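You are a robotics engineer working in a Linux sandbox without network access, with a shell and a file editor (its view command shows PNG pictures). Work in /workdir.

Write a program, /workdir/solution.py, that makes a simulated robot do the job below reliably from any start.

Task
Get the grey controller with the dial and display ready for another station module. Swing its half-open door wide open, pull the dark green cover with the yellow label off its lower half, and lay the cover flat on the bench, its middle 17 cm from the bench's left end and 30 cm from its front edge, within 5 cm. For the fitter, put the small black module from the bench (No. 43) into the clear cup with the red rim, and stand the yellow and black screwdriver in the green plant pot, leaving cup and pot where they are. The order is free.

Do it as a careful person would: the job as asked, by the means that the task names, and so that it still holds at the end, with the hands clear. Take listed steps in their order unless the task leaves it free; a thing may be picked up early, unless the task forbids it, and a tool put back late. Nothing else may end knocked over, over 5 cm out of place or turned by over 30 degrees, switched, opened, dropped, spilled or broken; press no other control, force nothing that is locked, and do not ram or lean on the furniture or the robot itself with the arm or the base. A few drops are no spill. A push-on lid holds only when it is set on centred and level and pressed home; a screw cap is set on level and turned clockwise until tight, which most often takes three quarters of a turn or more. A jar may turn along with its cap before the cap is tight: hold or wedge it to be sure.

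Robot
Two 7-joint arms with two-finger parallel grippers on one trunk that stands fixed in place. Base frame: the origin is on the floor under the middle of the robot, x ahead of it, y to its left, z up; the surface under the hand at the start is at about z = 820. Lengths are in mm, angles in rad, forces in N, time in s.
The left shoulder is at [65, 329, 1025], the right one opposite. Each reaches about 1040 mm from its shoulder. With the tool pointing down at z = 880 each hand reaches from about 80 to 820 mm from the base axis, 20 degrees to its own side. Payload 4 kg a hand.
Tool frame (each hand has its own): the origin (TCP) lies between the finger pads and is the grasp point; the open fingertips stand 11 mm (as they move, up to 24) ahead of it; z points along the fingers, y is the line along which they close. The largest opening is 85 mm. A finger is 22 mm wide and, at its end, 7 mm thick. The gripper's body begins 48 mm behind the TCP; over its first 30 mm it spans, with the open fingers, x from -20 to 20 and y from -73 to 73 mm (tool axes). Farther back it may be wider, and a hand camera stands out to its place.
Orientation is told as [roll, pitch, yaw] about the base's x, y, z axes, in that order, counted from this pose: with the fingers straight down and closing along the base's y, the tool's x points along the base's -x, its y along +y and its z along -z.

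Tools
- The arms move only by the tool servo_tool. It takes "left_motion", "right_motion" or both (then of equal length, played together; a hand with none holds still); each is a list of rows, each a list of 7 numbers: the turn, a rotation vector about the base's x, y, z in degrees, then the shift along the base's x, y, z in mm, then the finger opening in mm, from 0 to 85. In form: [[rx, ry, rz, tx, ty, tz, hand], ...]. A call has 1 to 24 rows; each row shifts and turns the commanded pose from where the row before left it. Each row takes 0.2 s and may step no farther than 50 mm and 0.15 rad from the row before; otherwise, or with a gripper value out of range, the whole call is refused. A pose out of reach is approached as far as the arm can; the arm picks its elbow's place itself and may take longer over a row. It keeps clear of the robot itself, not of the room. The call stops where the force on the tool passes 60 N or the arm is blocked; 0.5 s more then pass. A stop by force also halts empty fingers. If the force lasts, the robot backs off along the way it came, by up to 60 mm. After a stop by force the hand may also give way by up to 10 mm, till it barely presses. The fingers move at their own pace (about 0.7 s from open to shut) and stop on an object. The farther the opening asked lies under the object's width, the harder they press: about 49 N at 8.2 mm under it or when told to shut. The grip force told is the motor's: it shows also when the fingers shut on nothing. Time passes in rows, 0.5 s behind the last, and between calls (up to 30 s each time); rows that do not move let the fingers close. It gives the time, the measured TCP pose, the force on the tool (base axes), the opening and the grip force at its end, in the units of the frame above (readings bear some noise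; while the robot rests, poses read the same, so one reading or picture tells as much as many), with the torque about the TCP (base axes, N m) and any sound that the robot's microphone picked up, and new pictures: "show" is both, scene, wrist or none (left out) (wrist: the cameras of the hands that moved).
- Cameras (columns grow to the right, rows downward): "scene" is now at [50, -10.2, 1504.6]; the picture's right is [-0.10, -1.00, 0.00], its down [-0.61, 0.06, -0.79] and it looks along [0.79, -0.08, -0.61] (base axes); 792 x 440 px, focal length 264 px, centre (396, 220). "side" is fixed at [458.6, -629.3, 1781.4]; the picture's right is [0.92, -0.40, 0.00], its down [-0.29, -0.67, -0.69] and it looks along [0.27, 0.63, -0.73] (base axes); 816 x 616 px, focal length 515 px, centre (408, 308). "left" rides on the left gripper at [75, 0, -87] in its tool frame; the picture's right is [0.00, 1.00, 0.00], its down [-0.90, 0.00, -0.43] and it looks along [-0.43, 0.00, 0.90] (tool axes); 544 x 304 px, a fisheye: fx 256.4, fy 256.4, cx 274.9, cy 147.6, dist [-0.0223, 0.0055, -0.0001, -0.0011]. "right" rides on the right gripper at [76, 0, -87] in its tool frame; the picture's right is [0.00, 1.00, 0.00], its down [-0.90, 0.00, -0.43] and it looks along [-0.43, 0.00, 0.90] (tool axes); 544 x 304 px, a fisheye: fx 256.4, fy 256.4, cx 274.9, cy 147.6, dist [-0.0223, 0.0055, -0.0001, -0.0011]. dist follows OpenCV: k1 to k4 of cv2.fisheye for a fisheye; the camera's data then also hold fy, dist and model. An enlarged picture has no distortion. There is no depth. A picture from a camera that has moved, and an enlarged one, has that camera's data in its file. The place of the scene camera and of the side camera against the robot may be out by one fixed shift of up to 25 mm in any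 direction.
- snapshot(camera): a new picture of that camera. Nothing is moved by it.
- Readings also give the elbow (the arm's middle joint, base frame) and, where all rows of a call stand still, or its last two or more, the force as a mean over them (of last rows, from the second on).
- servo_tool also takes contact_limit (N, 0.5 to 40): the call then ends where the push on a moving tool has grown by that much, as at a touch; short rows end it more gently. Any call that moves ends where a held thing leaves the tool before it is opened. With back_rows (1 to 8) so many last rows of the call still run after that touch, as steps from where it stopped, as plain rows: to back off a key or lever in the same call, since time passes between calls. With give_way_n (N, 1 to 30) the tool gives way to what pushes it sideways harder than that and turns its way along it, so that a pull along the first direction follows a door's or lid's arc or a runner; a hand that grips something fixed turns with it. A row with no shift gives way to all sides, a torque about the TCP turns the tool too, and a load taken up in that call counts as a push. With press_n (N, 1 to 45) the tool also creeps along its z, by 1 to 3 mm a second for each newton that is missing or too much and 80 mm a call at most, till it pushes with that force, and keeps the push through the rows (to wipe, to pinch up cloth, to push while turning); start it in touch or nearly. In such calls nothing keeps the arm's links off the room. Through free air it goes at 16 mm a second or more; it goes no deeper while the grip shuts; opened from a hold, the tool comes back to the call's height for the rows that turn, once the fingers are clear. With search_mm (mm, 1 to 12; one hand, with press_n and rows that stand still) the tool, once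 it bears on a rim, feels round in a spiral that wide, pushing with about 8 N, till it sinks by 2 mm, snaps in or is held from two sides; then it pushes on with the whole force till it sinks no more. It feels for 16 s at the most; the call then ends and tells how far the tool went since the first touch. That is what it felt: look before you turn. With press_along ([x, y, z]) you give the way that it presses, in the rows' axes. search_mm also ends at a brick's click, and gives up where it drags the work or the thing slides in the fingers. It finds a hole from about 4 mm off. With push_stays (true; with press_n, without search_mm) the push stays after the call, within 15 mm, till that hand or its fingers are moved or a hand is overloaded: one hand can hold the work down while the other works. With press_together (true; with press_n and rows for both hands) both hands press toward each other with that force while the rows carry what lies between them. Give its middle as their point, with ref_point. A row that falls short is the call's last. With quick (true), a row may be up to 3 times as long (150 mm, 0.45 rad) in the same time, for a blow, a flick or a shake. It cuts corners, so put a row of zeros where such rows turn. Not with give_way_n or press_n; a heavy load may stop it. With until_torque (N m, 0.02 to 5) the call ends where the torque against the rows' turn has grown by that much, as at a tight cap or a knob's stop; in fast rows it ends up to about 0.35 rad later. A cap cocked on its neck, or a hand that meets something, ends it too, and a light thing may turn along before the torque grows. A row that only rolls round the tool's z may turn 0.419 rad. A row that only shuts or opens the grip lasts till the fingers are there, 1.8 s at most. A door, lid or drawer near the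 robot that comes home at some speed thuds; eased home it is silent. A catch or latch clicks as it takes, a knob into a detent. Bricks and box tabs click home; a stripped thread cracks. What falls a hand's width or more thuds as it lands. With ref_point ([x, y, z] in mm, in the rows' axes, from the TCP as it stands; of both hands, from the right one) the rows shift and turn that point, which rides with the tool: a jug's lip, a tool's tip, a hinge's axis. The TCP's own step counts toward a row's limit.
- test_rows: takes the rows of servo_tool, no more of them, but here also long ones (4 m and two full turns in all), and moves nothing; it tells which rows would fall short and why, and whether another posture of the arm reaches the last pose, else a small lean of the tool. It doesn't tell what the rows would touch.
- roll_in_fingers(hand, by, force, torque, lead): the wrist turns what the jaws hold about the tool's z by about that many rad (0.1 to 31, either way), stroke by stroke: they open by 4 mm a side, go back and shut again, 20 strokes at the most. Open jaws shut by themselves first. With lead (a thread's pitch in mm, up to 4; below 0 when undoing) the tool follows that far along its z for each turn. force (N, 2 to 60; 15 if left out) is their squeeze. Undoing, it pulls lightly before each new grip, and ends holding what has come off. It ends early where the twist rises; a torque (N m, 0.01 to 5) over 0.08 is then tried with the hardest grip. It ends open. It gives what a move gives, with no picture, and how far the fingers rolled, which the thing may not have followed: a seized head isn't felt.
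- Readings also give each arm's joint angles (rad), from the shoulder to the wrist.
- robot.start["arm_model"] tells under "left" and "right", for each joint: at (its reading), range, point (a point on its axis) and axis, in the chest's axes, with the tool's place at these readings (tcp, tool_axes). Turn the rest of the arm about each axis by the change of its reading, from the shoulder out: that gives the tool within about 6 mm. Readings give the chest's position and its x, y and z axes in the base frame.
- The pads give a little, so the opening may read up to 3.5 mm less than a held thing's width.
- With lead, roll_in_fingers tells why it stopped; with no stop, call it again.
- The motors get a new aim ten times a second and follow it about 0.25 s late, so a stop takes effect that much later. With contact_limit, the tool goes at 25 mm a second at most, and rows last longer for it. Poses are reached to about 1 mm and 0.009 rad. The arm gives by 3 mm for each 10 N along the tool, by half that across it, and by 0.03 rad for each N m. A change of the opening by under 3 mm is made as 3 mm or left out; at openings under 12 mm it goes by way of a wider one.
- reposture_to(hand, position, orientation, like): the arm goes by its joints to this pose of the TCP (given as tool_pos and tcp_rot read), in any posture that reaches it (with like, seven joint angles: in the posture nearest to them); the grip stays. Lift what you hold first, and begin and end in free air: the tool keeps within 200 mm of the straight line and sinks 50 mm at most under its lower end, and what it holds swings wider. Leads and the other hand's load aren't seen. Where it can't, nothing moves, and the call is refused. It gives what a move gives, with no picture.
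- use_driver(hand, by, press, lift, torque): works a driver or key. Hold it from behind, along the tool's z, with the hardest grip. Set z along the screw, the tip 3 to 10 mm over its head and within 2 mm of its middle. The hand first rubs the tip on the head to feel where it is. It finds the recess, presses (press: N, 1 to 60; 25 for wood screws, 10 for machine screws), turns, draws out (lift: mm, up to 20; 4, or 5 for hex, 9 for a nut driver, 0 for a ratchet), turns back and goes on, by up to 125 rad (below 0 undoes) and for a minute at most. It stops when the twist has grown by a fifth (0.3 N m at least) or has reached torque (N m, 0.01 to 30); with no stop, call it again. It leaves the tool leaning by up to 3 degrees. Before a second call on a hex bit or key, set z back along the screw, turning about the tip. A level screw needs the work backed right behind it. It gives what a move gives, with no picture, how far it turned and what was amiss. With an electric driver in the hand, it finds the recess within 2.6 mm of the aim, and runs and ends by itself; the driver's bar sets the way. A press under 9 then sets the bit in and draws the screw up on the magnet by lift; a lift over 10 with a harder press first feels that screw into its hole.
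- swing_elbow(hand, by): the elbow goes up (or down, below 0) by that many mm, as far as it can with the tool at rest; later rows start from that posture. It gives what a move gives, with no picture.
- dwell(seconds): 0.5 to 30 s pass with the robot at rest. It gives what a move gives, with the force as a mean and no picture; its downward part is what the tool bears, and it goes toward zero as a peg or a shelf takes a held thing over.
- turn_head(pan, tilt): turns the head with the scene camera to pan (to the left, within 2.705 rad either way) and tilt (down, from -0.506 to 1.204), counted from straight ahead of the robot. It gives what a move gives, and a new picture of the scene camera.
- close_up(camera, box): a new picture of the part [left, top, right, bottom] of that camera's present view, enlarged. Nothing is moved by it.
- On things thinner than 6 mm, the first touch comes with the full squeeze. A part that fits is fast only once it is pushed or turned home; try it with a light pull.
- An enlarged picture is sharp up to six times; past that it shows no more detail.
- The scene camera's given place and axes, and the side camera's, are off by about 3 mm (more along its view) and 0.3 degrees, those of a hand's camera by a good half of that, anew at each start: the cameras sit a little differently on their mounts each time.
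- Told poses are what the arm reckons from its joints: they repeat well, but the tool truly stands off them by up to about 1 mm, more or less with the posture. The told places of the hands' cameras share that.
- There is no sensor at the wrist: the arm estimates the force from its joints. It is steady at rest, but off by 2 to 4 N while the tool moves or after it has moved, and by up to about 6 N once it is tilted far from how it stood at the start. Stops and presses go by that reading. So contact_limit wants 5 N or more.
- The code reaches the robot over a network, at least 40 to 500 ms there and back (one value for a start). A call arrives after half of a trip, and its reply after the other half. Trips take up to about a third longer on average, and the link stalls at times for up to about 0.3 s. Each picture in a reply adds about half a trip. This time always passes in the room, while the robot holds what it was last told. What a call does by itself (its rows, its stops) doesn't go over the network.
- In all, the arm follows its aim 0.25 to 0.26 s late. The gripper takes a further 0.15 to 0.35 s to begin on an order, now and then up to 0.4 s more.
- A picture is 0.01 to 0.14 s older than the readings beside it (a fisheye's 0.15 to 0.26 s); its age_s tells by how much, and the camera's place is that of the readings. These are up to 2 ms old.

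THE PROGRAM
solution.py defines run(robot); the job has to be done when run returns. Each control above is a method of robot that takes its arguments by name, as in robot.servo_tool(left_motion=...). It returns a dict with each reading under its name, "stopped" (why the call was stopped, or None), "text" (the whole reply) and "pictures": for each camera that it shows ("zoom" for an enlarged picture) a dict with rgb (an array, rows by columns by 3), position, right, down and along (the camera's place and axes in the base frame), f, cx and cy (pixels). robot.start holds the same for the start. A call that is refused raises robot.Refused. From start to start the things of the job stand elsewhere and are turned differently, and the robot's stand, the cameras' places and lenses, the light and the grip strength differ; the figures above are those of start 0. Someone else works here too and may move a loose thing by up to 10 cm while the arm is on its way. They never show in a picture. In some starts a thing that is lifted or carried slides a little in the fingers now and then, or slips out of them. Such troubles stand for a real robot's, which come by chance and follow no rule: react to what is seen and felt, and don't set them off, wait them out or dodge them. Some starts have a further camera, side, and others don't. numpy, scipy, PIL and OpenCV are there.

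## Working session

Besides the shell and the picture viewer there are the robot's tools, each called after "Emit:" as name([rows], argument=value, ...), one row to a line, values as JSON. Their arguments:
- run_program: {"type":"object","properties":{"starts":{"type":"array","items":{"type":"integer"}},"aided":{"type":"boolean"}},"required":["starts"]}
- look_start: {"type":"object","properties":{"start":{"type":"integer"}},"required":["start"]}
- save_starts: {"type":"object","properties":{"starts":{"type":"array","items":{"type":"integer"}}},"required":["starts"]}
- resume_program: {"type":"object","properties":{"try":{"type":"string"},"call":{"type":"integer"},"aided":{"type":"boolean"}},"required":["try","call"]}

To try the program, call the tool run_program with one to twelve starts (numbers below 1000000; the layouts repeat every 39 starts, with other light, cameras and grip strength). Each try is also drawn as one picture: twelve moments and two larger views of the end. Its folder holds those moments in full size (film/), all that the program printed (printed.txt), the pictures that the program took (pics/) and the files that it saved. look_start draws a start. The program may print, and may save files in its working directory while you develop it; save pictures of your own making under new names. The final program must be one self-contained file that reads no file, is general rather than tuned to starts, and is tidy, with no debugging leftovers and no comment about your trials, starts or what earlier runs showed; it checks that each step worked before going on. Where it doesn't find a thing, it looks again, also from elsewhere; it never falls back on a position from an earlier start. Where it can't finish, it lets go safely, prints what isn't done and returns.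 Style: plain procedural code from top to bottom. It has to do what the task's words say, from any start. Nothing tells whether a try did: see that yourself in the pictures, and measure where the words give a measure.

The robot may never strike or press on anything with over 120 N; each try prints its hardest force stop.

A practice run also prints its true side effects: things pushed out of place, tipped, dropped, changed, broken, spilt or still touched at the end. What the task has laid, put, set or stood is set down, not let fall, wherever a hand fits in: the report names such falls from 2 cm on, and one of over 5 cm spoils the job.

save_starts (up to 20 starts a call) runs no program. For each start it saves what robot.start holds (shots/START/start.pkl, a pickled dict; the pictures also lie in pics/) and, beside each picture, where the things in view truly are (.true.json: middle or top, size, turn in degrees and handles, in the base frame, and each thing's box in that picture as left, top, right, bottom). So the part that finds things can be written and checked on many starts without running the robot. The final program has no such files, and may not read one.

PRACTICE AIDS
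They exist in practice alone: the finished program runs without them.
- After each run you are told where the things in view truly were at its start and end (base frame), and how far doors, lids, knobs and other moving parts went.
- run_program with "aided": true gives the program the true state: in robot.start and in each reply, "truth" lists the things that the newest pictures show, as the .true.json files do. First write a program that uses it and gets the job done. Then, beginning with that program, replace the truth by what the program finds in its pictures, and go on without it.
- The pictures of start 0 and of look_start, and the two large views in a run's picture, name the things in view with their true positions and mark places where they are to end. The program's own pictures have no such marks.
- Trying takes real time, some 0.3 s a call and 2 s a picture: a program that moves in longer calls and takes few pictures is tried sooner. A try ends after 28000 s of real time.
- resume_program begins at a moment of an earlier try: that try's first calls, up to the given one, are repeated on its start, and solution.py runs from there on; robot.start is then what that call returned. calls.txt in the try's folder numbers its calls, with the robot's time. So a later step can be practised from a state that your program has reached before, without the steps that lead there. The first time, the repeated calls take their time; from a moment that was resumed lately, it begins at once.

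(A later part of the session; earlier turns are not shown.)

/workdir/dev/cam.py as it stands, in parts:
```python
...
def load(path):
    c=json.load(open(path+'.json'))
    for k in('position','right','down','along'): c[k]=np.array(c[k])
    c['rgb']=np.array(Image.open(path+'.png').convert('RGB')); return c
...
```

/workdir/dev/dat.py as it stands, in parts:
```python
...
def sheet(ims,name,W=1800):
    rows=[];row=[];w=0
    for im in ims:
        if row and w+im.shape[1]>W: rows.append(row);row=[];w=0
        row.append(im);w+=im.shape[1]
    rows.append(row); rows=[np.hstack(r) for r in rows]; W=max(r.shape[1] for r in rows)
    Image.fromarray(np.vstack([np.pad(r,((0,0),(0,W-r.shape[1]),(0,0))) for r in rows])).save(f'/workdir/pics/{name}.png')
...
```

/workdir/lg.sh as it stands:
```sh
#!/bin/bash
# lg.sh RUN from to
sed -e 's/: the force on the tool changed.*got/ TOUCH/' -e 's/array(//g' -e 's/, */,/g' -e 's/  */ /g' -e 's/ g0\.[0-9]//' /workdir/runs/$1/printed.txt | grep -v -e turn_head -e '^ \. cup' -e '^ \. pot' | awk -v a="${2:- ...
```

Emit:
run_program(starts=[0,1,3,4,7,8], aided=true)

```text
start 0: the program ran to its end; ended at 334 s after 154 calls; force stops 0; side effects: none; picture: runs/010_start0/film.png
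truly, at the start (base frame, mm): controller door middle [825.0, 49.0, 1277.0], turned to 80.0 degrees (shut 0.0, open 165.0); terminal cover middle [974.0, -130.0, 1224.0], turned -90.0 degrees; bench top top [665.0, -580.0, 820.0], turned -90.0 degrees; station module middle [713.0, -25.0, 837.0], turned -82.0 degrees; catch cup middle [663.0, -176.0, 868.0], turned -84.0 degrees; flat screwdriver middle [437.0, -43.0, 835.0], turned 135.0 degrees; plastic plant pot middle [546.0, -331.0, 880.0], turned -71.0 degrees
truly, at the end (base frame, mm): controller door middle [941.0, 207.0, 1277.0], turned to 160.8 degrees (shut 0.0, open 165.0); terminal cover middle [593.0, 16.0, 829.0], turned -75.0 degrees; bench top top [665.0, -580.0, 820.0], turned -90.0 degrees; station module middle [673.0, -171.0, 841.0], turned 122.0 degrees; catch cup middle [670.0, -174.0, 868.0], turned -86.0 degrees; flat screwdriver middle [568.0, -298.0, 927.0], turned -120.0 degrees; plastic plant pot middle [546.0, -331.0, 880.0], turned -71.0 degrees; insulating tape middle [400.0, -900.0, 829.0], turned -90.0 degrees; sponge middle [430.0, -700.0, 836.0]
truly, parts that move: controller door turns from 0 (shut) to 165 (open) degrees: 80 at the start, 80 to 160.8 on the way, 160.8 at the end; station one bleed lever turns from 0 (shut) to 90 (open) degrees: 0 at the start, 0 to 0 on the way, 0 at the end; drip timer door turns from 0 (shut) to 115 (open) degrees: 0 at the start, 0 to 0 on the way, 0 at the end; controller dial turns from 0 (shut) to 315 (open) degrees: 0 at the start, 0 to 0 on the way, 0 at the end; rain bypass switch slides from 0 (shut) to 13 (open) mm: -0 at the start, -0 to -0 on the way, -0 at the end; controller start button slides from 0 (shut) to 2 (open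) mm: -0 at the start, -0 to -0 on the way, -0 at the end; next button slides from 0 (shut) to 2 (open) mm: -0 at the start, -0 to -0 on the way, -0 at the end; program slider slides from 0 (shut) to 20 (open) mm: 0 at the start, 0 to 0 on the way, 0 at the end

start 1: the program ran to its end; ended at 70 s after 26 calls; force stops 0; side effects: none; picture: runs/010_start1/film.png
truly, at the start (base frame, mm): controller door middle [725.0, 99.0, 1277.0], turned to 80.0 degrees (shut 0.0, open 165.0); terminal cover middle [874.0, -80.0, 1224.0], turned -90.0 degrees; bench top top [565.0, -530.0, 820.0], turned -90.0 degrees; station module middle [613.0, 25.0, 837.0], turned -82.0 degrees; catch cup middle [596.0, 135.0, 868.0], turned 45.0 degrees; flat screwdriver middle [306.0, -97.0, 835.0], turned 21.0 degrees; plastic plant pot middle [430.0, -283.0, 880.0], turned 85.0 degrees; door latch middle [603.0, 84.0, 1258.0], turned to 0.0 degrees (shut 90.0, open 0.0); block battery middle [616.0, -299.0, 828.0], turned -70.0 degrees; sponge middle [330.0, -650.0, 836.0]
truly, at the end (base frame, mm): controller door middle [725.0, 99.0, 1277.0], turned to 80.0 degrees (shut 0.0, open 165.0); terminal cover middle [874.0, -80.0, 1224.0], turned -90.0 degrees; bench top top [565.0, -530.0, 820.0], turned -90.0 degrees; station module middle [613.0, 25.0, 837.0], turned -82.0 degrees; catch cup middle [596.0, 135.0, 868.0], turned 45.0 degrees; flat screwdriver middle [306.0, -97.0, 835.0], turned 21.0 degrees; plastic plant pot middle [430.0, -283.0, 880.0], turned 85.0 degrees; insulating tape middle [300.0, -850.0, 829.0], turned -90.0 degrees; sponge middle [330.0, -650.0, 836.0]; pipe offcut middle [500.0, -810.0, 828.0], turned -60.0 degrees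; cross screwdriver middle [270.0, -1100.0, 835.0], turned -90.0 degrees; barbed elbow middle [487.0, -952.0, 831.0], turned -90.0 degrees
truly, parts that move: controller door turns from 0 (shut) to 165 (open) degrees: 80 at the start, 80 to 80 on the way, 80 at the end; door latch turns from 90 (shut) to 0 (open) degrees: 0 at the start, 0 to 0 on the way, 0 at the end; station one bleed lever turns from 0 (shut) to 90 (open) degrees: 0 at the start, 0 to 0 on the way, 0 at the end; drip timer door turns from 0 (shut) to 115 (open) degrees: 0 at the start, 0 to 0 on the way, 0 at the end; station three bleed lever turns from 0 (shut) to 90 (open) degrees: 0 at the start, 0 to 0 on the way, 0 at the end; controller dial turns from 0 (shut) to 315 (open) degrees: 0 at the start, 0 to 0 on the way, 0 at the end; controller start button slides from 0 (shut) to 2 (open) mm: -0 at the start, -0 to -0 on the way, -0 at the end; receiver antenna turns from 0 (shut) to 90 (open) degrees: 0 at the start, 0 to 0 on the way, 0 at the end

start 3: the program ran to its end; ended at 318 s after 145 calls; force stops 0; side effects: none; picture: runs/010_start3/film.png
truly, at the start (base frame, mm): controller door middle [775.0, 199.0, 1277.0], turned to 80.0 degrees (shut 0.0, open 165.0); terminal cover middle [924.0, 20.0, 1224.0], turned -90.0 degrees; bench top top [615.0, -430.0, 820.0], turned -90.0 degrees; station module middle [663.0, 125.0, 837.0], turned -82.0 degrees; catch cup middle [659.0, 239.0, 868.0], turned 138.0 degrees; flat screwdriver middle [482.0, 83.0, 835.0], turned 83.0 degrees; plastic plant pot middle [529.0, -407.0, 880.0], turned 138.0 degrees; door latch middle [653.0, 184.0, 1258.0], turned to 0.0 degrees (shut 90.0, open 0.0); sponge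 middle [380.0, -550.0, 836.0]; block battery middle [666.0, -199.0, 828.0], turned -70.0 degrees
truly, at the end (base frame, mm): controller door middle [890.0, 357.0, 1277.0], turned to 160.4 degrees (shut 0.0, open 165.0); terminal cover middle [557.0, 164.0, 829.0], turned -90.0 degrees; bench top top [615.0, -430.0, 820.0], turned -90.0 degrees; station module middle [653.0, 246.0, 841.0], turned -172.0 degrees; catch cup middle [657.0, 244.0, 868.0], turned 137.0 degrees; flat screwdriver middle [482.0, 83.0, 835.0], turned 83.0 degrees; plastic plant pot middle [529.0, -407.0, 880.0], turned 138.0 degrees; insulating tape middle [350.0, -750.0, 829.0], turned -90.0 degrees; cross screwdriver middle [320.0, -1000.0, 835.0], turned -90.0 degrees; sponge middle [380.0, -550.0, 836.0]; barbed elbow middle [537.0, -852.0, 831.0], turned -90.0 degrees
truly, parts that move: controller door turns from 0 (shut) to 165 (open) degrees: 80 at the start, 80 to 160.4 on the way, 160.4 at the end; door latch turns from 90 (shut) to 0 (open) degrees: 0 at the start, 0 to 0 on the way, 0 at the end; program slider slides from 0 (shut) to 20 (open) mm: 0 at the start, 0 to 0 on the way, 0 at the end; controller start button slides from 0 (shut) to 2 (open) mm: -0 at the start, -0 to -0 on the way, -0 at the end; next button slides from 0 (shut) to 2 (open) mm: -0 at the start, -0 to -0 on the way, -0 at the end; plus button slides from 0 (shut) to 2 (open) mm: -0 at the start, -0 to -0 on the way, -0 at the end; controller dial turns from 0 (shut) to 315 (open) degrees: 0 at the start, 0 to 0 on the way, 0 at the end; minus button slides from 0 (shut) to 2 (open) mm: -0 at the start, -0 to -0 on the way, -0 at the end

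start 4: the program ran to its end; ended at 284 s after 132 calls; force stops 0; side effects: none; picture: runs/010_start4/film.png
truly, at the start (base frame, mm): controller door middle [775.0, 149.0, 1277.0], turned to 80.0 degrees (shut 0.0, open 165.0); terminal cover middle [924.0, -30.0, 1224.0], turned -90.0 degrees; bench top top [615.0, -480.0, 820.0], turned -90.0 degrees; station module middle [663.0, 75.0, 837.0], turned -82.0 degrees; catch cup middle [706.0, -155.0, 868.0], turned 32.0 degrees; flat screwdriver middle [332.0, 139.0, 835.0], turned 49.0 degrees; plastic plant pot middle [612.0, -419.0, 880.0], turned -12.0 degrees; door latch middle [653.0, 134.0, 1258.0], turned to 0.0 degrees (shut 90.0, open 0.0); sponge middle [380.0, -600.0, 836.0]; block battery middle [666.0, -249.0, 828.0], turned -70.0 degrees
truly, at the end (base frame, mm): controller door middle [889.0, 307.0, 1277.0], turned to 160.0 degrees (shut 0.0, open 165.0); terminal cover middle [535.0, 118.0, 829.0], turned -90.0 degrees; bench top top [615.0, -480.0, 820.0], turned -90.0 degrees; station module middle [709.0, -158.0, 841.0], turned -5.0 degrees; catch cup middle [707.0, -157.0, 868.0], turned 31.0 degrees; flat screwdriver middle [595.0, -385.0, 916.0], turned -61.0 degrees; plastic plant pot middle [613.0, -420.0, 880.0], turned -13.0 degrees; insulating tape middle [350.0, -800.0, 829.0], turned -90.0 degrees; sponge middle [380.0, -600.0, 836.0]; cross screwdriver middle [320.0, -1050.0, 835.0], turned -90.0 degrees
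truly, parts that move: controller door turns from 0 (shut) to 165 (open) degrees: 80 at the start, 80 to 160 on the way, 160 at the end; door latch turns from 90 (shut) to 0 (open) degrees: 0 at the start, 0 to 0 on the way, 0 at the end; program slider slides from 0 (shut) to 20 (open) mm: 0 at the start, 0 to 0 on the way, 0 at the end; minus button slides from 0 (shut) to 2 (open) mm: -0 at the start, -0 to -0 on the way, -0 at the end; plus button slides from 0 (shut) to 2 (open) mm: -0 at the start, -0 to -0 on the way, -0 at the end; next button slides from 0 (shut) to 2 (open) mm: -0 at the start, -0 to -0 on the way, -0 at the end; controller start button slides from 0 (shut) to 2 (open) mm: -0 at the start, -0 to -0 on the way, -0 at the end; controller dial turns from 0 (shut) to 315 (open) degrees: 0 at the start, 0 to 0 on the way, 0 at the end

start 7: the program ran to its end; ended at 291 s after 138 calls; force stops 0; side effects: none; picture: runs/010_start7/film.png
truly, at the start (base frame, mm): controller door middle [725.0, 149.0, 1277.0], turned to 80.0 degrees (shut 0.0, open 165.0); terminal cover middle [874.0, -30.0, 1224.0], turned -90.0 degrees; bench top top [565.0, -480.0, 820.0], turned -90.0 degrees; station module middle [613.0, 75.0, 837.0], turned -82.0 degrees; catch cup middle [533.0, -62.0, 868.0], turned -65.0 degrees; flat screwdriver middle [334.0, 39.0, 835.0], turned -37.0 degrees; plastic plant pot middle [483.0, -280.0, 880.0], turned 177.0 degrees; door latch middle [603.0, 134.0, 1258.0], turned to 0.0 degrees (shut 90.0, open 0.0); block battery middle [616.0, -249.0, 828.0], turned -70.0 degrees; sponge middle [330.0, -600.0, 836.0]
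truly, at the end (base frame, mm): controller door middle [840.0, 307.0, 1277.0], turned to 160.4 degrees (shut 0.0, open 165.0); terminal cover middle [488.0, 115.0, 829.0], turned -90.0 degrees; bench top top [565.0, -480.0, 820.0], turned -90.0 degrees; station module middle [537.0, -58.0, 841.0], turned -175.0 degrees; catch cup middle [533.0, -60.0, 868.0], turned -65.0 degrees; flat screwdriver middle [334.0, 39.0, 835.0], turned -37.0 degrees; plastic plant pot middle [483.0, -280.0, 880.0], turned 177.0 degrees; insulating tape middle [300.0, -800.0, 829.0], turned -90.0 degrees; sponge middle [330.0, -600.0, 836.0]; cross screwdriver middle [270.0, -1050.0, 835.0], turned -90.0 degrees; barbed elbow middle [487.0, -902.0, 831.0], turned -90.0 degrees; pipe offcut middle [500.0, -760.0, 828.0], turned -60.0 degrees; barbed tee middle [487.0, -968.0, 831.0], turned -90.0 degrees
truly, parts that move: controller door turns from 0 (shut) to 165 (open) degrees: 80 at the start, 80 to 160.4 on the way, 160.4 at the end; door latch turns from 90 (shut) to 0 (open) degrees: 0 at the start, 0 to 0 on the way, 0 at the end; station one bleed lever turns from 0 (shut) to 90 (open) degrees: 0 at the start, 0 to 0 on the way, 0 at the end; station three bleed lever turns from 0 (shut) to 90 (open) degrees: 0 at the start, 0 to 0 on the way, 0 at the end; drip timer door turns from 0 (shut) to 115 (open) degrees: 0 at the start, 0 to 0 on the way, 0 at the end; station three diaphragm stem slides from 0 (shut) to 6 (open) mm: -0 at the start, -0 to -0 on the way, -0 at the end; controller dial turns from 0 (shut) to 315 (open) degrees: 0 at the start, 0 to 0 on the way, 0 at the end; controller start button slides from 0 (shut) to 2 (open) mm: -0 at the start, -0 to -0 on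 the way, -0 at the end

start 8: the program ran to its end; ended at 273 s after 132 calls; force stops 0; side effects: none; picture: runs/010_start8/film.png
truly, at the start (base frame, mm): controller door middle [725.0, 149.0, 1277.0], turned to 80.0 degrees (shut 0.0, open 165.0); terminal cover middle [874.0, -30.0, 1224.0], turned -90.0 degrees; bench top top [565.0, -480.0, 820.0], turned -90.0 degrees; station module middle [613.0, 75.0, 837.0], turned -82.0 degrees; catch cup middle [529.0, -51.0, 868.0], turned 154.0 degrees; flat screwdriver middle [309.0, 161.0, 835.0], turned 93.0 degrees; plastic plant pot middle [484.0, -259.0, 880.0], turned 34.0 degrees; door latch middle [603.0, 134.0, 1258.0], turned to 0.0 degrees (shut 90.0, open 0.0); block battery middle [616.0, -249.0, 828.0], turned -70.0 degrees; sponge middle [330.0, -600.0, 836.0]
truly, at the end (base frame, mm): controller door middle [836.0, 306.0, 1277.0], turned to 159.2 degrees (shut 0.0, open 165.0); terminal cover middle [482.0, 113.0, 829.0], turned -90.0 degrees; bench top top [565.0, -480.0, 820.0], turned -90.0 degrees; station module middle [528.0, -51.0, 841.0], turned -179.0 degrees; catch cup middle [529.0, -51.0, 868.0], turned 154.0 degrees; flat screwdriver middle [498.0, -297.0, 926.0], turned 130.0 degrees; plastic plant pot middle [484.0, -258.0, 880.0], turned 34.0 degrees; insulating tape middle [300.0, -800.0, 829.0], turned -90.0 degrees; sponge middle [330.0, -600.0, 836.0]; cross screwdriver middle [270.0, -1050.0, 835.0], turned -90.0 degrees; barbed elbow middle [487.0, -902.0, 831.0], turned -90.0 degrees; pipe offcut middle [500.0, -760.0, 828.0], turned -60.0 degrees; barbed tee middle [487.0, -968.0, 831.0], turned -90.0 degrees
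truly, parts that move: controller door turns from 0 (shut) to 165 (open) degrees: 80 at the start, 80 to 159.2 on the way, 159.2 at the end; door latch turns from 90 (shut) to 0 (open) degrees: 0 at the start, 0 to 0 on the way, 0 at the end; minus button slides from 0 (shut) to 2 (open) mm: -0 at the start, -0 to -0 on the way, -0 at the end; plus button slides from 0 (shut) to 2 (open) mm: -0 at the start, -0 to -0 on the way, -0 at the end; next button slides from 0 (shut) to 2 (open) mm: -0 at the start, -0 to -0 on the way, -0 at the end; program slider slides from 0 (shut) to 20 (open) mm: 0 at the start, 0 to 0 on the way, 0 at the end; controller start button slides from 0 (shut) to 2 (open) mm: -0 at the start, -0 to -0 on the way, -0 at the end; controller dial turns from 0 (shut) to 315 (open) degrees: 0 at the start, 0 to 0 on the way, 0 at the end
```

```bash
cd /workdir; cat > ev.py <<'E'
import sys,re,glob
for d in sorted(sum([glob.glob(f'/workdir/runs/{a}') for a in sys.argv[1:]],[])):
    L=open(d+'/printed.txt').read().split('\n'); seq=[]; ev=[]; n=0; err={}
    for l in L:
        m=re.match(r'  \[(\d+)\]',l)
        if m: n=int(m[1])
        m=re.match(r'== (open_door|put_mod|stand_s|lay_c)\w*$',l)
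        if m: seq.append({'o':'D','p':'M','s':'S','l':'C'}[m[1][0]]+str(n))
        if 'held thing' in l or 'thud' in l: ev.append(f"{n}:{'left' if 'held' in l else ''}{'thud' if 'thud' in l else ''}")
        elif 'stopped' in l and 'as much as' not in l: ev.append(f'{n}:'+l[l.index('stopped'):][:90])
        if '!!' in l: ev.append(f'{n}:refused')
        if re.search(r'choose \d+ None',l): ev.append(f'{n}:noplan')
        m=re.search(r'dq (\S+)',l)
        if m and float(m[1])>.3: ev.append(f'{n}:dq{m[1]}')
        m=re.search(r' F\[(.*?)\]',l)
        if m and max(abs(float(x)) for x in m[1].split(','))>22: ev.append(f'{n}:F{m[1]}')
        m=re.search(r'SEEN (\w+).*ERR \[(.*)\]',l)
        if m: err[m[1][:3]]=max(err.get(m[1][:3],0),round(max(abs(float(x)) for x in m[2].split())))
    end=[l for l in L if l.startswith(('All done','Not done','Traceback')) or 'Error' in l]
    print(d.split('/')[-1],' '.join(seq),f'n={n}',end,' '.join(f'{k}{v}' for k,v in err.items()),'|',' '.join(ev))
E
python3 ev.py '010*'; ./lg.sh 010_start1 7 | cut -c1-100 | grep -v " T "; ./lg.sh 010_start3 | grep -m2 -B3 -A12 "== stand" | cut -c1-170|head -22;  ./lg.sh 010_start7 | grep -m1 -B5 -A9 "== stand" | cut -c1-170
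```

```text
010_start0 D23 M37 S64 S79 S102 C130 n=154 ['All done.'] cup9 pot9 scr12 mod8 cov8 | 9:refused 11:refused 14:dq0.42
010_start1  n=26 ['Not done: swing the door wide open; put the module into the cup; stand the screwdriver in the pot; lay the cover on the bench']  | 9:refused 12:dq1.00 14:dq0.40 15:dq0.40 18:refused 21:dq0.57 22:dq0.57 23:dq0.57
010_start3 D23 M37 S63 S71 S80 S88 C100 C111 n=145 ['Not done: stand the screwdriver in the pot'] cup9 pot3 scr112 mod9 cov3 | 10:refused 12:refused
010_start4 D24 M38 M54 S79 C109 n=132 ['All done.'] cup1 pot1 scr48 mod7 cov4 | 11:refused 13:refused 49:leftthud 123:left
010_start7 D19 M34 M50 S76 S84 S92 S101 C113 n=138 ['Not done: stand the screwdriver in the pot'] cup3 pot4 scr96 mod7 cov3 | 9:refused 44:left
010_start8 D24 M38 S64 S80 C108 n=132 ['All done.'] cup6 pot5 scr8 mod12 cov6 | 12:refused 12:refused
 [7] close_up scene
 [8] close_up scene
 . choose 5 ('right',2.0,10.3,[-0.88,1.25,-1.57,1.54,-1. ,0.27,2.24]))
 [9] 26.6 repos r p[575.5,-457.9,1115.7] w85.2 F[1.4,0.0,-2.6] dq 0.03 
 !! reposture_to it found no way there; nothing moved
 [11] 29.1 repos r p[697.0,-297.2,1159.5] w85.2 F[2.2,0.6,-3.1] dq 0.01 
 [12] 32.8 repos r p[747.9,-218.6,1224.0] w85.2 F[2.4,1.7,-3.6] dq 1.00 
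 [13] 35.7 repos r p[756.7,-209.5,1191.9] w85.2 F[3.1,1.6,-3.9] dq 0.01 
 [14] 37.0 repos r p[747.5,-219.3,1223.8] w85.2 F[3.1,1.1,-4.8] dq 0.40 
 [15] 38.4 repos r p[747.5,-219.0,1223.7] w85.2 F[3.2,1.1,-4.6] dq 0.40 
 [16] 42.9 repos r p[565.4,-471.5,1191.3] w85.2 F[1.9,0.1,-3.6] dq 0.03 
 [17] 47.4 repos r p[212.8,-786.5,1143.0] w85.2 F[-0.3,0.2,-1.5] dq 0.03 
 . choose 5 ('right',2.0,10.2,[-1.04,1.3 ,-1.63,1.65,-0.8 ,0.28,2.07]))
 [18] 52.3 repos r p[533.4,-533.9,1115.8] w85.2 F[0.3,-0.9,-3.7] dq 0.05 
 !! reposture_to it found no way there; nothing moved
 [20] 54.5 repos r p[661.9,-364.2,1141.2] w85.2 F[3.5,0.8,-2.7] dq 0.00 
 [21] 57.5 repos r p[706.0,-268.0,1212.6] w85.2 F[2.3,1.9,-3.6] dq 0.57 
 [22] 58.9 repos r p[706.0,-267.8,1212.6] w85.2 F[2.3,1.9,-3.6] dq 0.57 
 [23] 60.1 repos r p[706.0,-267.8,1212.6] w85.2 F[2.3,1.9,-3.6] dq 0.57 
 [24] 65.2 repos r p[553.4,-513.7,1133.0] w85.2 F[2.3,0.8,-4.0] dq 0.01 
 [25] 68.8 repos r p[283.3,-761.9,1121.3] w85.2 F[1.4,0.4,-1.6] dq 0.05 
 [26] 70.2 repos r p[212.5,-786.6,1142.8] w85.2 F[-0.6,-0.9,-1.2] dq 0.06 
== bearings False goal [500.2 56.25 823. ] mount [ 890.64 -89.43 1222.9 ] shift [0. 0. 0.] None
Not done: swing the door wide open; put the module into the cup; stand the screwdriver in the pot; l
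 
 . driver [470.11 30.11 835.5 ] [0.61 0.13 0.2 0.09] [0.57 0.6 ]
 SEEN screwdriver [462.8 -28.4 835.5] ERR [ -19.2 -111.4 0.5]
== screwdriver_is_in_pot -> False 12
== stand_screwdriver_in_pot
 . choose 220 ('right',0.8,9.2,[ 0.45,0.69,-0.52,1.25,0.34,1.29,0.49]))
 [64] 140.1 servo r p[213.1,-786.8,1142.7] w62.3 F[0.3,0.3,-0.9] 
 [65] 144.8 repos r p[393.7,-259.1,1074.3] w62.3 F[0.1,-0.2,0.0] dq 0.03 
 [66] 146.8 repos r p[470.2,30.7,955.1] w62.3 F[1.1,-0.8,-0.8] dq 0.01 
 [67] snapshot right
 . driver [474.26 23.45 835.5 ] [ 0.85 -0.02 0.62 0.24] [0.23 0.81]
== stand_screwdriver_in_pot -> None 13
== screwdriver_is_in_pot
 [68] 150.7 repos r p[463.1,-247.3,1134.0] w62.3 F[0.5,0.6,-2.0] dq 0.04 
 [69] 154.0 repos r p[212.8,-786.8,1143.1] w62.3 F[0.5,-0.2,-0.5] dq 0.08 
 [71] close_up scene
 SEEN cup [648. 242. 867.5] ERR [-9. -2. -0.5]
 SEEN pot [ 526.4 -404.3 880. ] ERR [-2.6 2.7 0. ]
 . driver [469.98 29.66 835.5 ] [0.62 0.14 0.2 0.08] [0.57 0.6 ]
 SEEN screwdriver [462.7 -28.9 835.5] ERR [ -19.3 -111.9 0.5]
== screwdriver_is_in_pot -> False 15
== stand_screwdriver_in_pot
 . choose 660 ('right',0.8,9.2,[ 0.44,0.69,-0.52,1.25,0.34,1.28,0.49]))
 SEEN cup [535. -63. 867.5] ERR [ 2. -3. -0.5]
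 SEEN pot [ 483.8 -283.9 880. ] ERR [ 0.8 -3.9 0. ]
 . driver [292.28 69.48 835.5 ] [ 0.66 -0.13 0.38 0.92] [0.43 0.65]
 SEEN screwdriver [240.7 98.1 835.5] ERR [-93.3 59.1 0.5]
== screwdriver_is_in_pot -> False 18
== stand_screwdriver_in_pot
 . choose 660 ('left',0.8,9.4,[ 0.01,0.41,-1.11,1.92,0.42,1.07,-0.79]))
 [77] 163.5 servo l p[212.7,786.2,1142.6] w62.4 F[-0.3,-1.0,0.9] 
 [78] 167.3 repos l p[420.5,187.3,1057.0] w62.4 F[-0.4,0.1,1.6] dq 0.05 
 [79] 169.5 repos l p[291.5,69.1,955.6] w62.4 F[-1.0,-0.2,1.5] dq 0.03 
 [80] snapshot left
 . driver [286.64 77.57 835.5 ] [0.9 0.41 0.98 0.39] [0.46 0.99]
== stand_screwdriver_in_pot -> None 20
== screwdriver_is_in_pot
 [81] 172.9 repos l p[429.1,349.8,1098.3] w62.4 F[-0.2,-1.9,0.7] dq 0.03 
```

```bash
cd /workdir; df -h . | tail -1; ./lg.sh 010_start0 64 129 | grep -v -e repos -e close_up -e snap -e "SEEN [cp]" -e "\. driver" -e "\->" | cut -c1-120 | head -34; ./lg.sh 010_start4 46 66 | grep -e " T " -e held -e SEEN.mod| cut -c1-120;  ./lg.sh 010_start4 119 126 | cut -c1-120; ./lg.sh 010_start7 42 45 | cut -c1-120
```

```text
/dev/vda        252G  2.1G   80G   3% /
 SEEN screwdriver [442.8 -44.2 835.5] ERR [ 5.8 -1.2 0.5]
== stand_screwdriver_in_pot
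 . choose 660 ('right',1.2,9.8,[ 0.54,0.5 ,0.03,1.49,-0.02,1.15,-1.28]))
 [65] 142.0 servo r p[213.1,-787.1,1142.6] w62.0 F[2.0,0.7,-0.7] 
 SEEN screwdriver [437.4 -44.4 835.5] ERR [ 0.4 -1.4 0.5]
 T flat screwdriver [502.0,-32.0,836.0] 136.0 29 
 [69] 150.6 servo r p[479.4,-86.4,905.3] w62.0 F[3.1,-2.9,0.3] 
 T flat screwdriver [530.0,-36.0,835.0] 135.0 0 
 [70] 151.6 servo r p[479.1,-87.1,875.1] w62.0 F[2.7,-0.7,1.2] 
 [71] 153.8 servo r p[479.8,-85.3,846.7] w62.0 F[1.6,-1.8,0.3] 
 [72] 155.6 servo r p[479.2,-85.3,846.2] w0.0 g35.0 F[1.8,-1.4,-0.7] 
 [73] 157.0 servo r p[479.2,-85.3,846.2] w12.1 F[1.7,-1.4,-0.6] 
 [74] 158.7 servo r p[479.2,-85.3,846.2] w62.5 F[1.7,-1.5,-0.5] 
 [75] 160.9 servo r p[479.2,-86.4,956.2] w62.5 F[0.7,-1.4,-0.1] 
== screwdriver_is_in_pot
 SEEN screwdriver [536.1 -38. 835.5] ERR [ 6.1 -2. 0.5]
== stand_screwdriver_in_pot
 . choose 220 ('right',2.8,15.9,[ 0.11,0.82,-0.76,1.11,0.54,1.4 ,1.58]))
 [80] 172.5 servo r p[213.0,-786.7,1142.4] w62.5 F[2.1,-0.4,1.1] 
 SEEN screwdriver [529.2 -34.7 835.5] ERR [-0.8 1.3 0.5]
 [84] 180.9 servo r p[570.3,-77.0,905.5] w62.5 F[-0.4,-2.5,0.6] 
 [85] 181.9 servo r p[569.6,-77.6,875.6] w62.5 F[2.4,-1.3,1.7] 
 [86] 184.1 servo r p[569.8,-77.3,845.5] w62.5 F[1.5,-2.6,1.3] 
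 [87] 185.7 servo r p[569.9,-77.3,845.7] w33.2 g49.2 F[1.4,-1.8,1.1] 
 T flat screwdriver [530.0,-36.0,855.0] 134.0 0 
 [88] 187.1 servo r p[570.2,-77.9,865.5] w33.2 g49.4 F[1.0,-0.8,-1.9] 
 T flat screwdriver [530.0,-36.0,1084.0] 134.0 0 
 [89] 189.9 servo r p[569.7,-77.3,1094.3] w33.2 g49.0 F[1.4,-2.9,-2.7] 
 . choose 27 ('right',2.1,12.9,[ 0.21,0.74,-0.73,0.74,0.48,1.78,1.64]))
 T flat screwdriver [572.0,-299.0,1073.0] -120.0 90 
 [90] 195.4 servo r p[574.2,-276.6,1125.8] w33.2 g48.6 F[1.7,1.5,3.6] 
 . choose 49 ('right',4.0,10.2,[ 0.42,0.47,-0.36,2.22,1.91,1.57,0.89]))
 T flat screwdriver [419.0,-120.0,1005.0] 134.0 1 
 [93] 202.7 servo r p[459.6,-160.8,1015.4] w33.2 g48.4 F[4.1,-2.1,1.5] 
 T station module [663.0,74.0,857.0] -82.0 9 
 T station module [508.0,65.0,837.0] -105.0 10 
 [49] 112.8 servo r p[654.9,69.9,1022.2] w0.0 g32.8 F[0.4,-0.3,1.2] stopped in row 6 (right hand): the held thing left t
 SEEN module [506.2 66.3 837. ] ERR [-1.8 1.3 0. ]
 SEEN module [507.9 66.1 837. ] ERR [-0.1 1.1 0. ]
 T station module [508.0,65.0,856.0] -105.0 10 
 T station module [508.0,65.0,986.0] -104.0 10 
 T station module [682.0,-138.0,979.0] -4.0 14 
 T station module [689.0,-146.0,978.0] 0.0 14 
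 [119] 255.5 servo l p[903.9,-27.9,1203.0] w5.7 g39.0 F[-1.8,0.5,1.1] 
 T terminal cover [894.0,-27.0,1225.0] -90.0 90 
 [120] 258.1 servo l p[873.7,-24.6,1204.2] w5.7 g39.0 F[-0.9,2.6,1.2] ['heard: pop']
 T terminal cover [783.0,-28.0,1226.0] -90.0 90 
 [121] 259.9 servo l p[763.6,-25.6,1204.5] w5.7 g39.7 F[-1.1,2.2,1.8] 
 . choose 169 ('left',0.0,5.6,[ 0.28,0.83,-0.88,1.4 ,2.34,1.25,-1.95]))
 T terminal cover [534.0,119.0,1060.0] -90.0 0 
 [122] 265.0 servo l p[512.8,121.9,1079.5] w5.7 g39.3 F[-0.7,-0.3,0.9] 
 T terminal cover [535.0,118.0,829.0] -90.0 0 
 [123] 267.8 servo l p[513.8,120.4,895.7] w0.0 g31.3 F[0.0,-0.6,1.1] stopped in row 10 (left hand): the held thing left 
 [124] 269.2 servo l p[513.9,120.6,895.7] w12.0 F[0.0,-0.7,1.0] 
 [125] 270.6 servo l p[513.9,120.6,895.7] w30.0 F[0.0,-0.7,1.1] 
 [126] 273.8 servo l p[513.3,121.0,1079.1] w30.0 F[-0.1,-0.9,-0.7] 
== lay_cover -> None 22
== cover_is_laid
 [42] 97.4 servo l p[606.8,75.3,870.9] w22.0 F[-1.5,-0.6,1.5] 
 [43] 99.0 servo l p[605.9,75.5,870.8] w4.4 g45.6 F[-1.4,-1.0,0.9] 
 T station module [607.0,73.0,837.0] -85.0 10 
 [44] 100.7 servo l p[607.1,75.4,891.6] w0.0 g39.8 F[-1.7,-0.6,0.6] stopped in row 5 (left hand): the held thing left th
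== put_module_in_cup -> None 10
== module_is_in_cup
 [45] 103.3 repos l p[557.8,146.1,1115.8] w0.0 g39.1 F[-0.6,-1.2,1.0] dq 0.01 grep: warning: stray \ before -
```

```bash
cd /workdir
cat >> dev/dat.py <<'E'
import json,os
def pics(run):
    o={}
    for f in sorted(glob.glob(f'/workdir/runs/{run}/pics/*.png')):
        j=f[:-4]+'.json'; p=json.load(open(j)) if os.path.exists(j) else {}
        p={k:np.array(v) if isinstance(v,list) else v for k,v in p.items()}; p['rgb']=np.array(Image.open(f).convert('RGB')); o[os.path.basename(f)[:-4]]=p
    return o
def thumbs(run,a=0,b=999,h=170,name='v1'):
    ims=[]
    for k,p in pics(run).items():
        if a<=int(k[:3])<=b:
            im=cv2.resize(p['rgb'],(p['rgb'].shape[1]*h//p['rgb'].shape[0],h),interpolation=cv2.INTER_AREA); cv2.putText(im,k,(3,14),0,.5,(255,0,0),1); ims.append(im)
    sheet(ims,name,1600)
E
cd dev; python3 -c "
from dat import *
thumbs('010_start0',85,165,220)"
```

```text
(no output)
```

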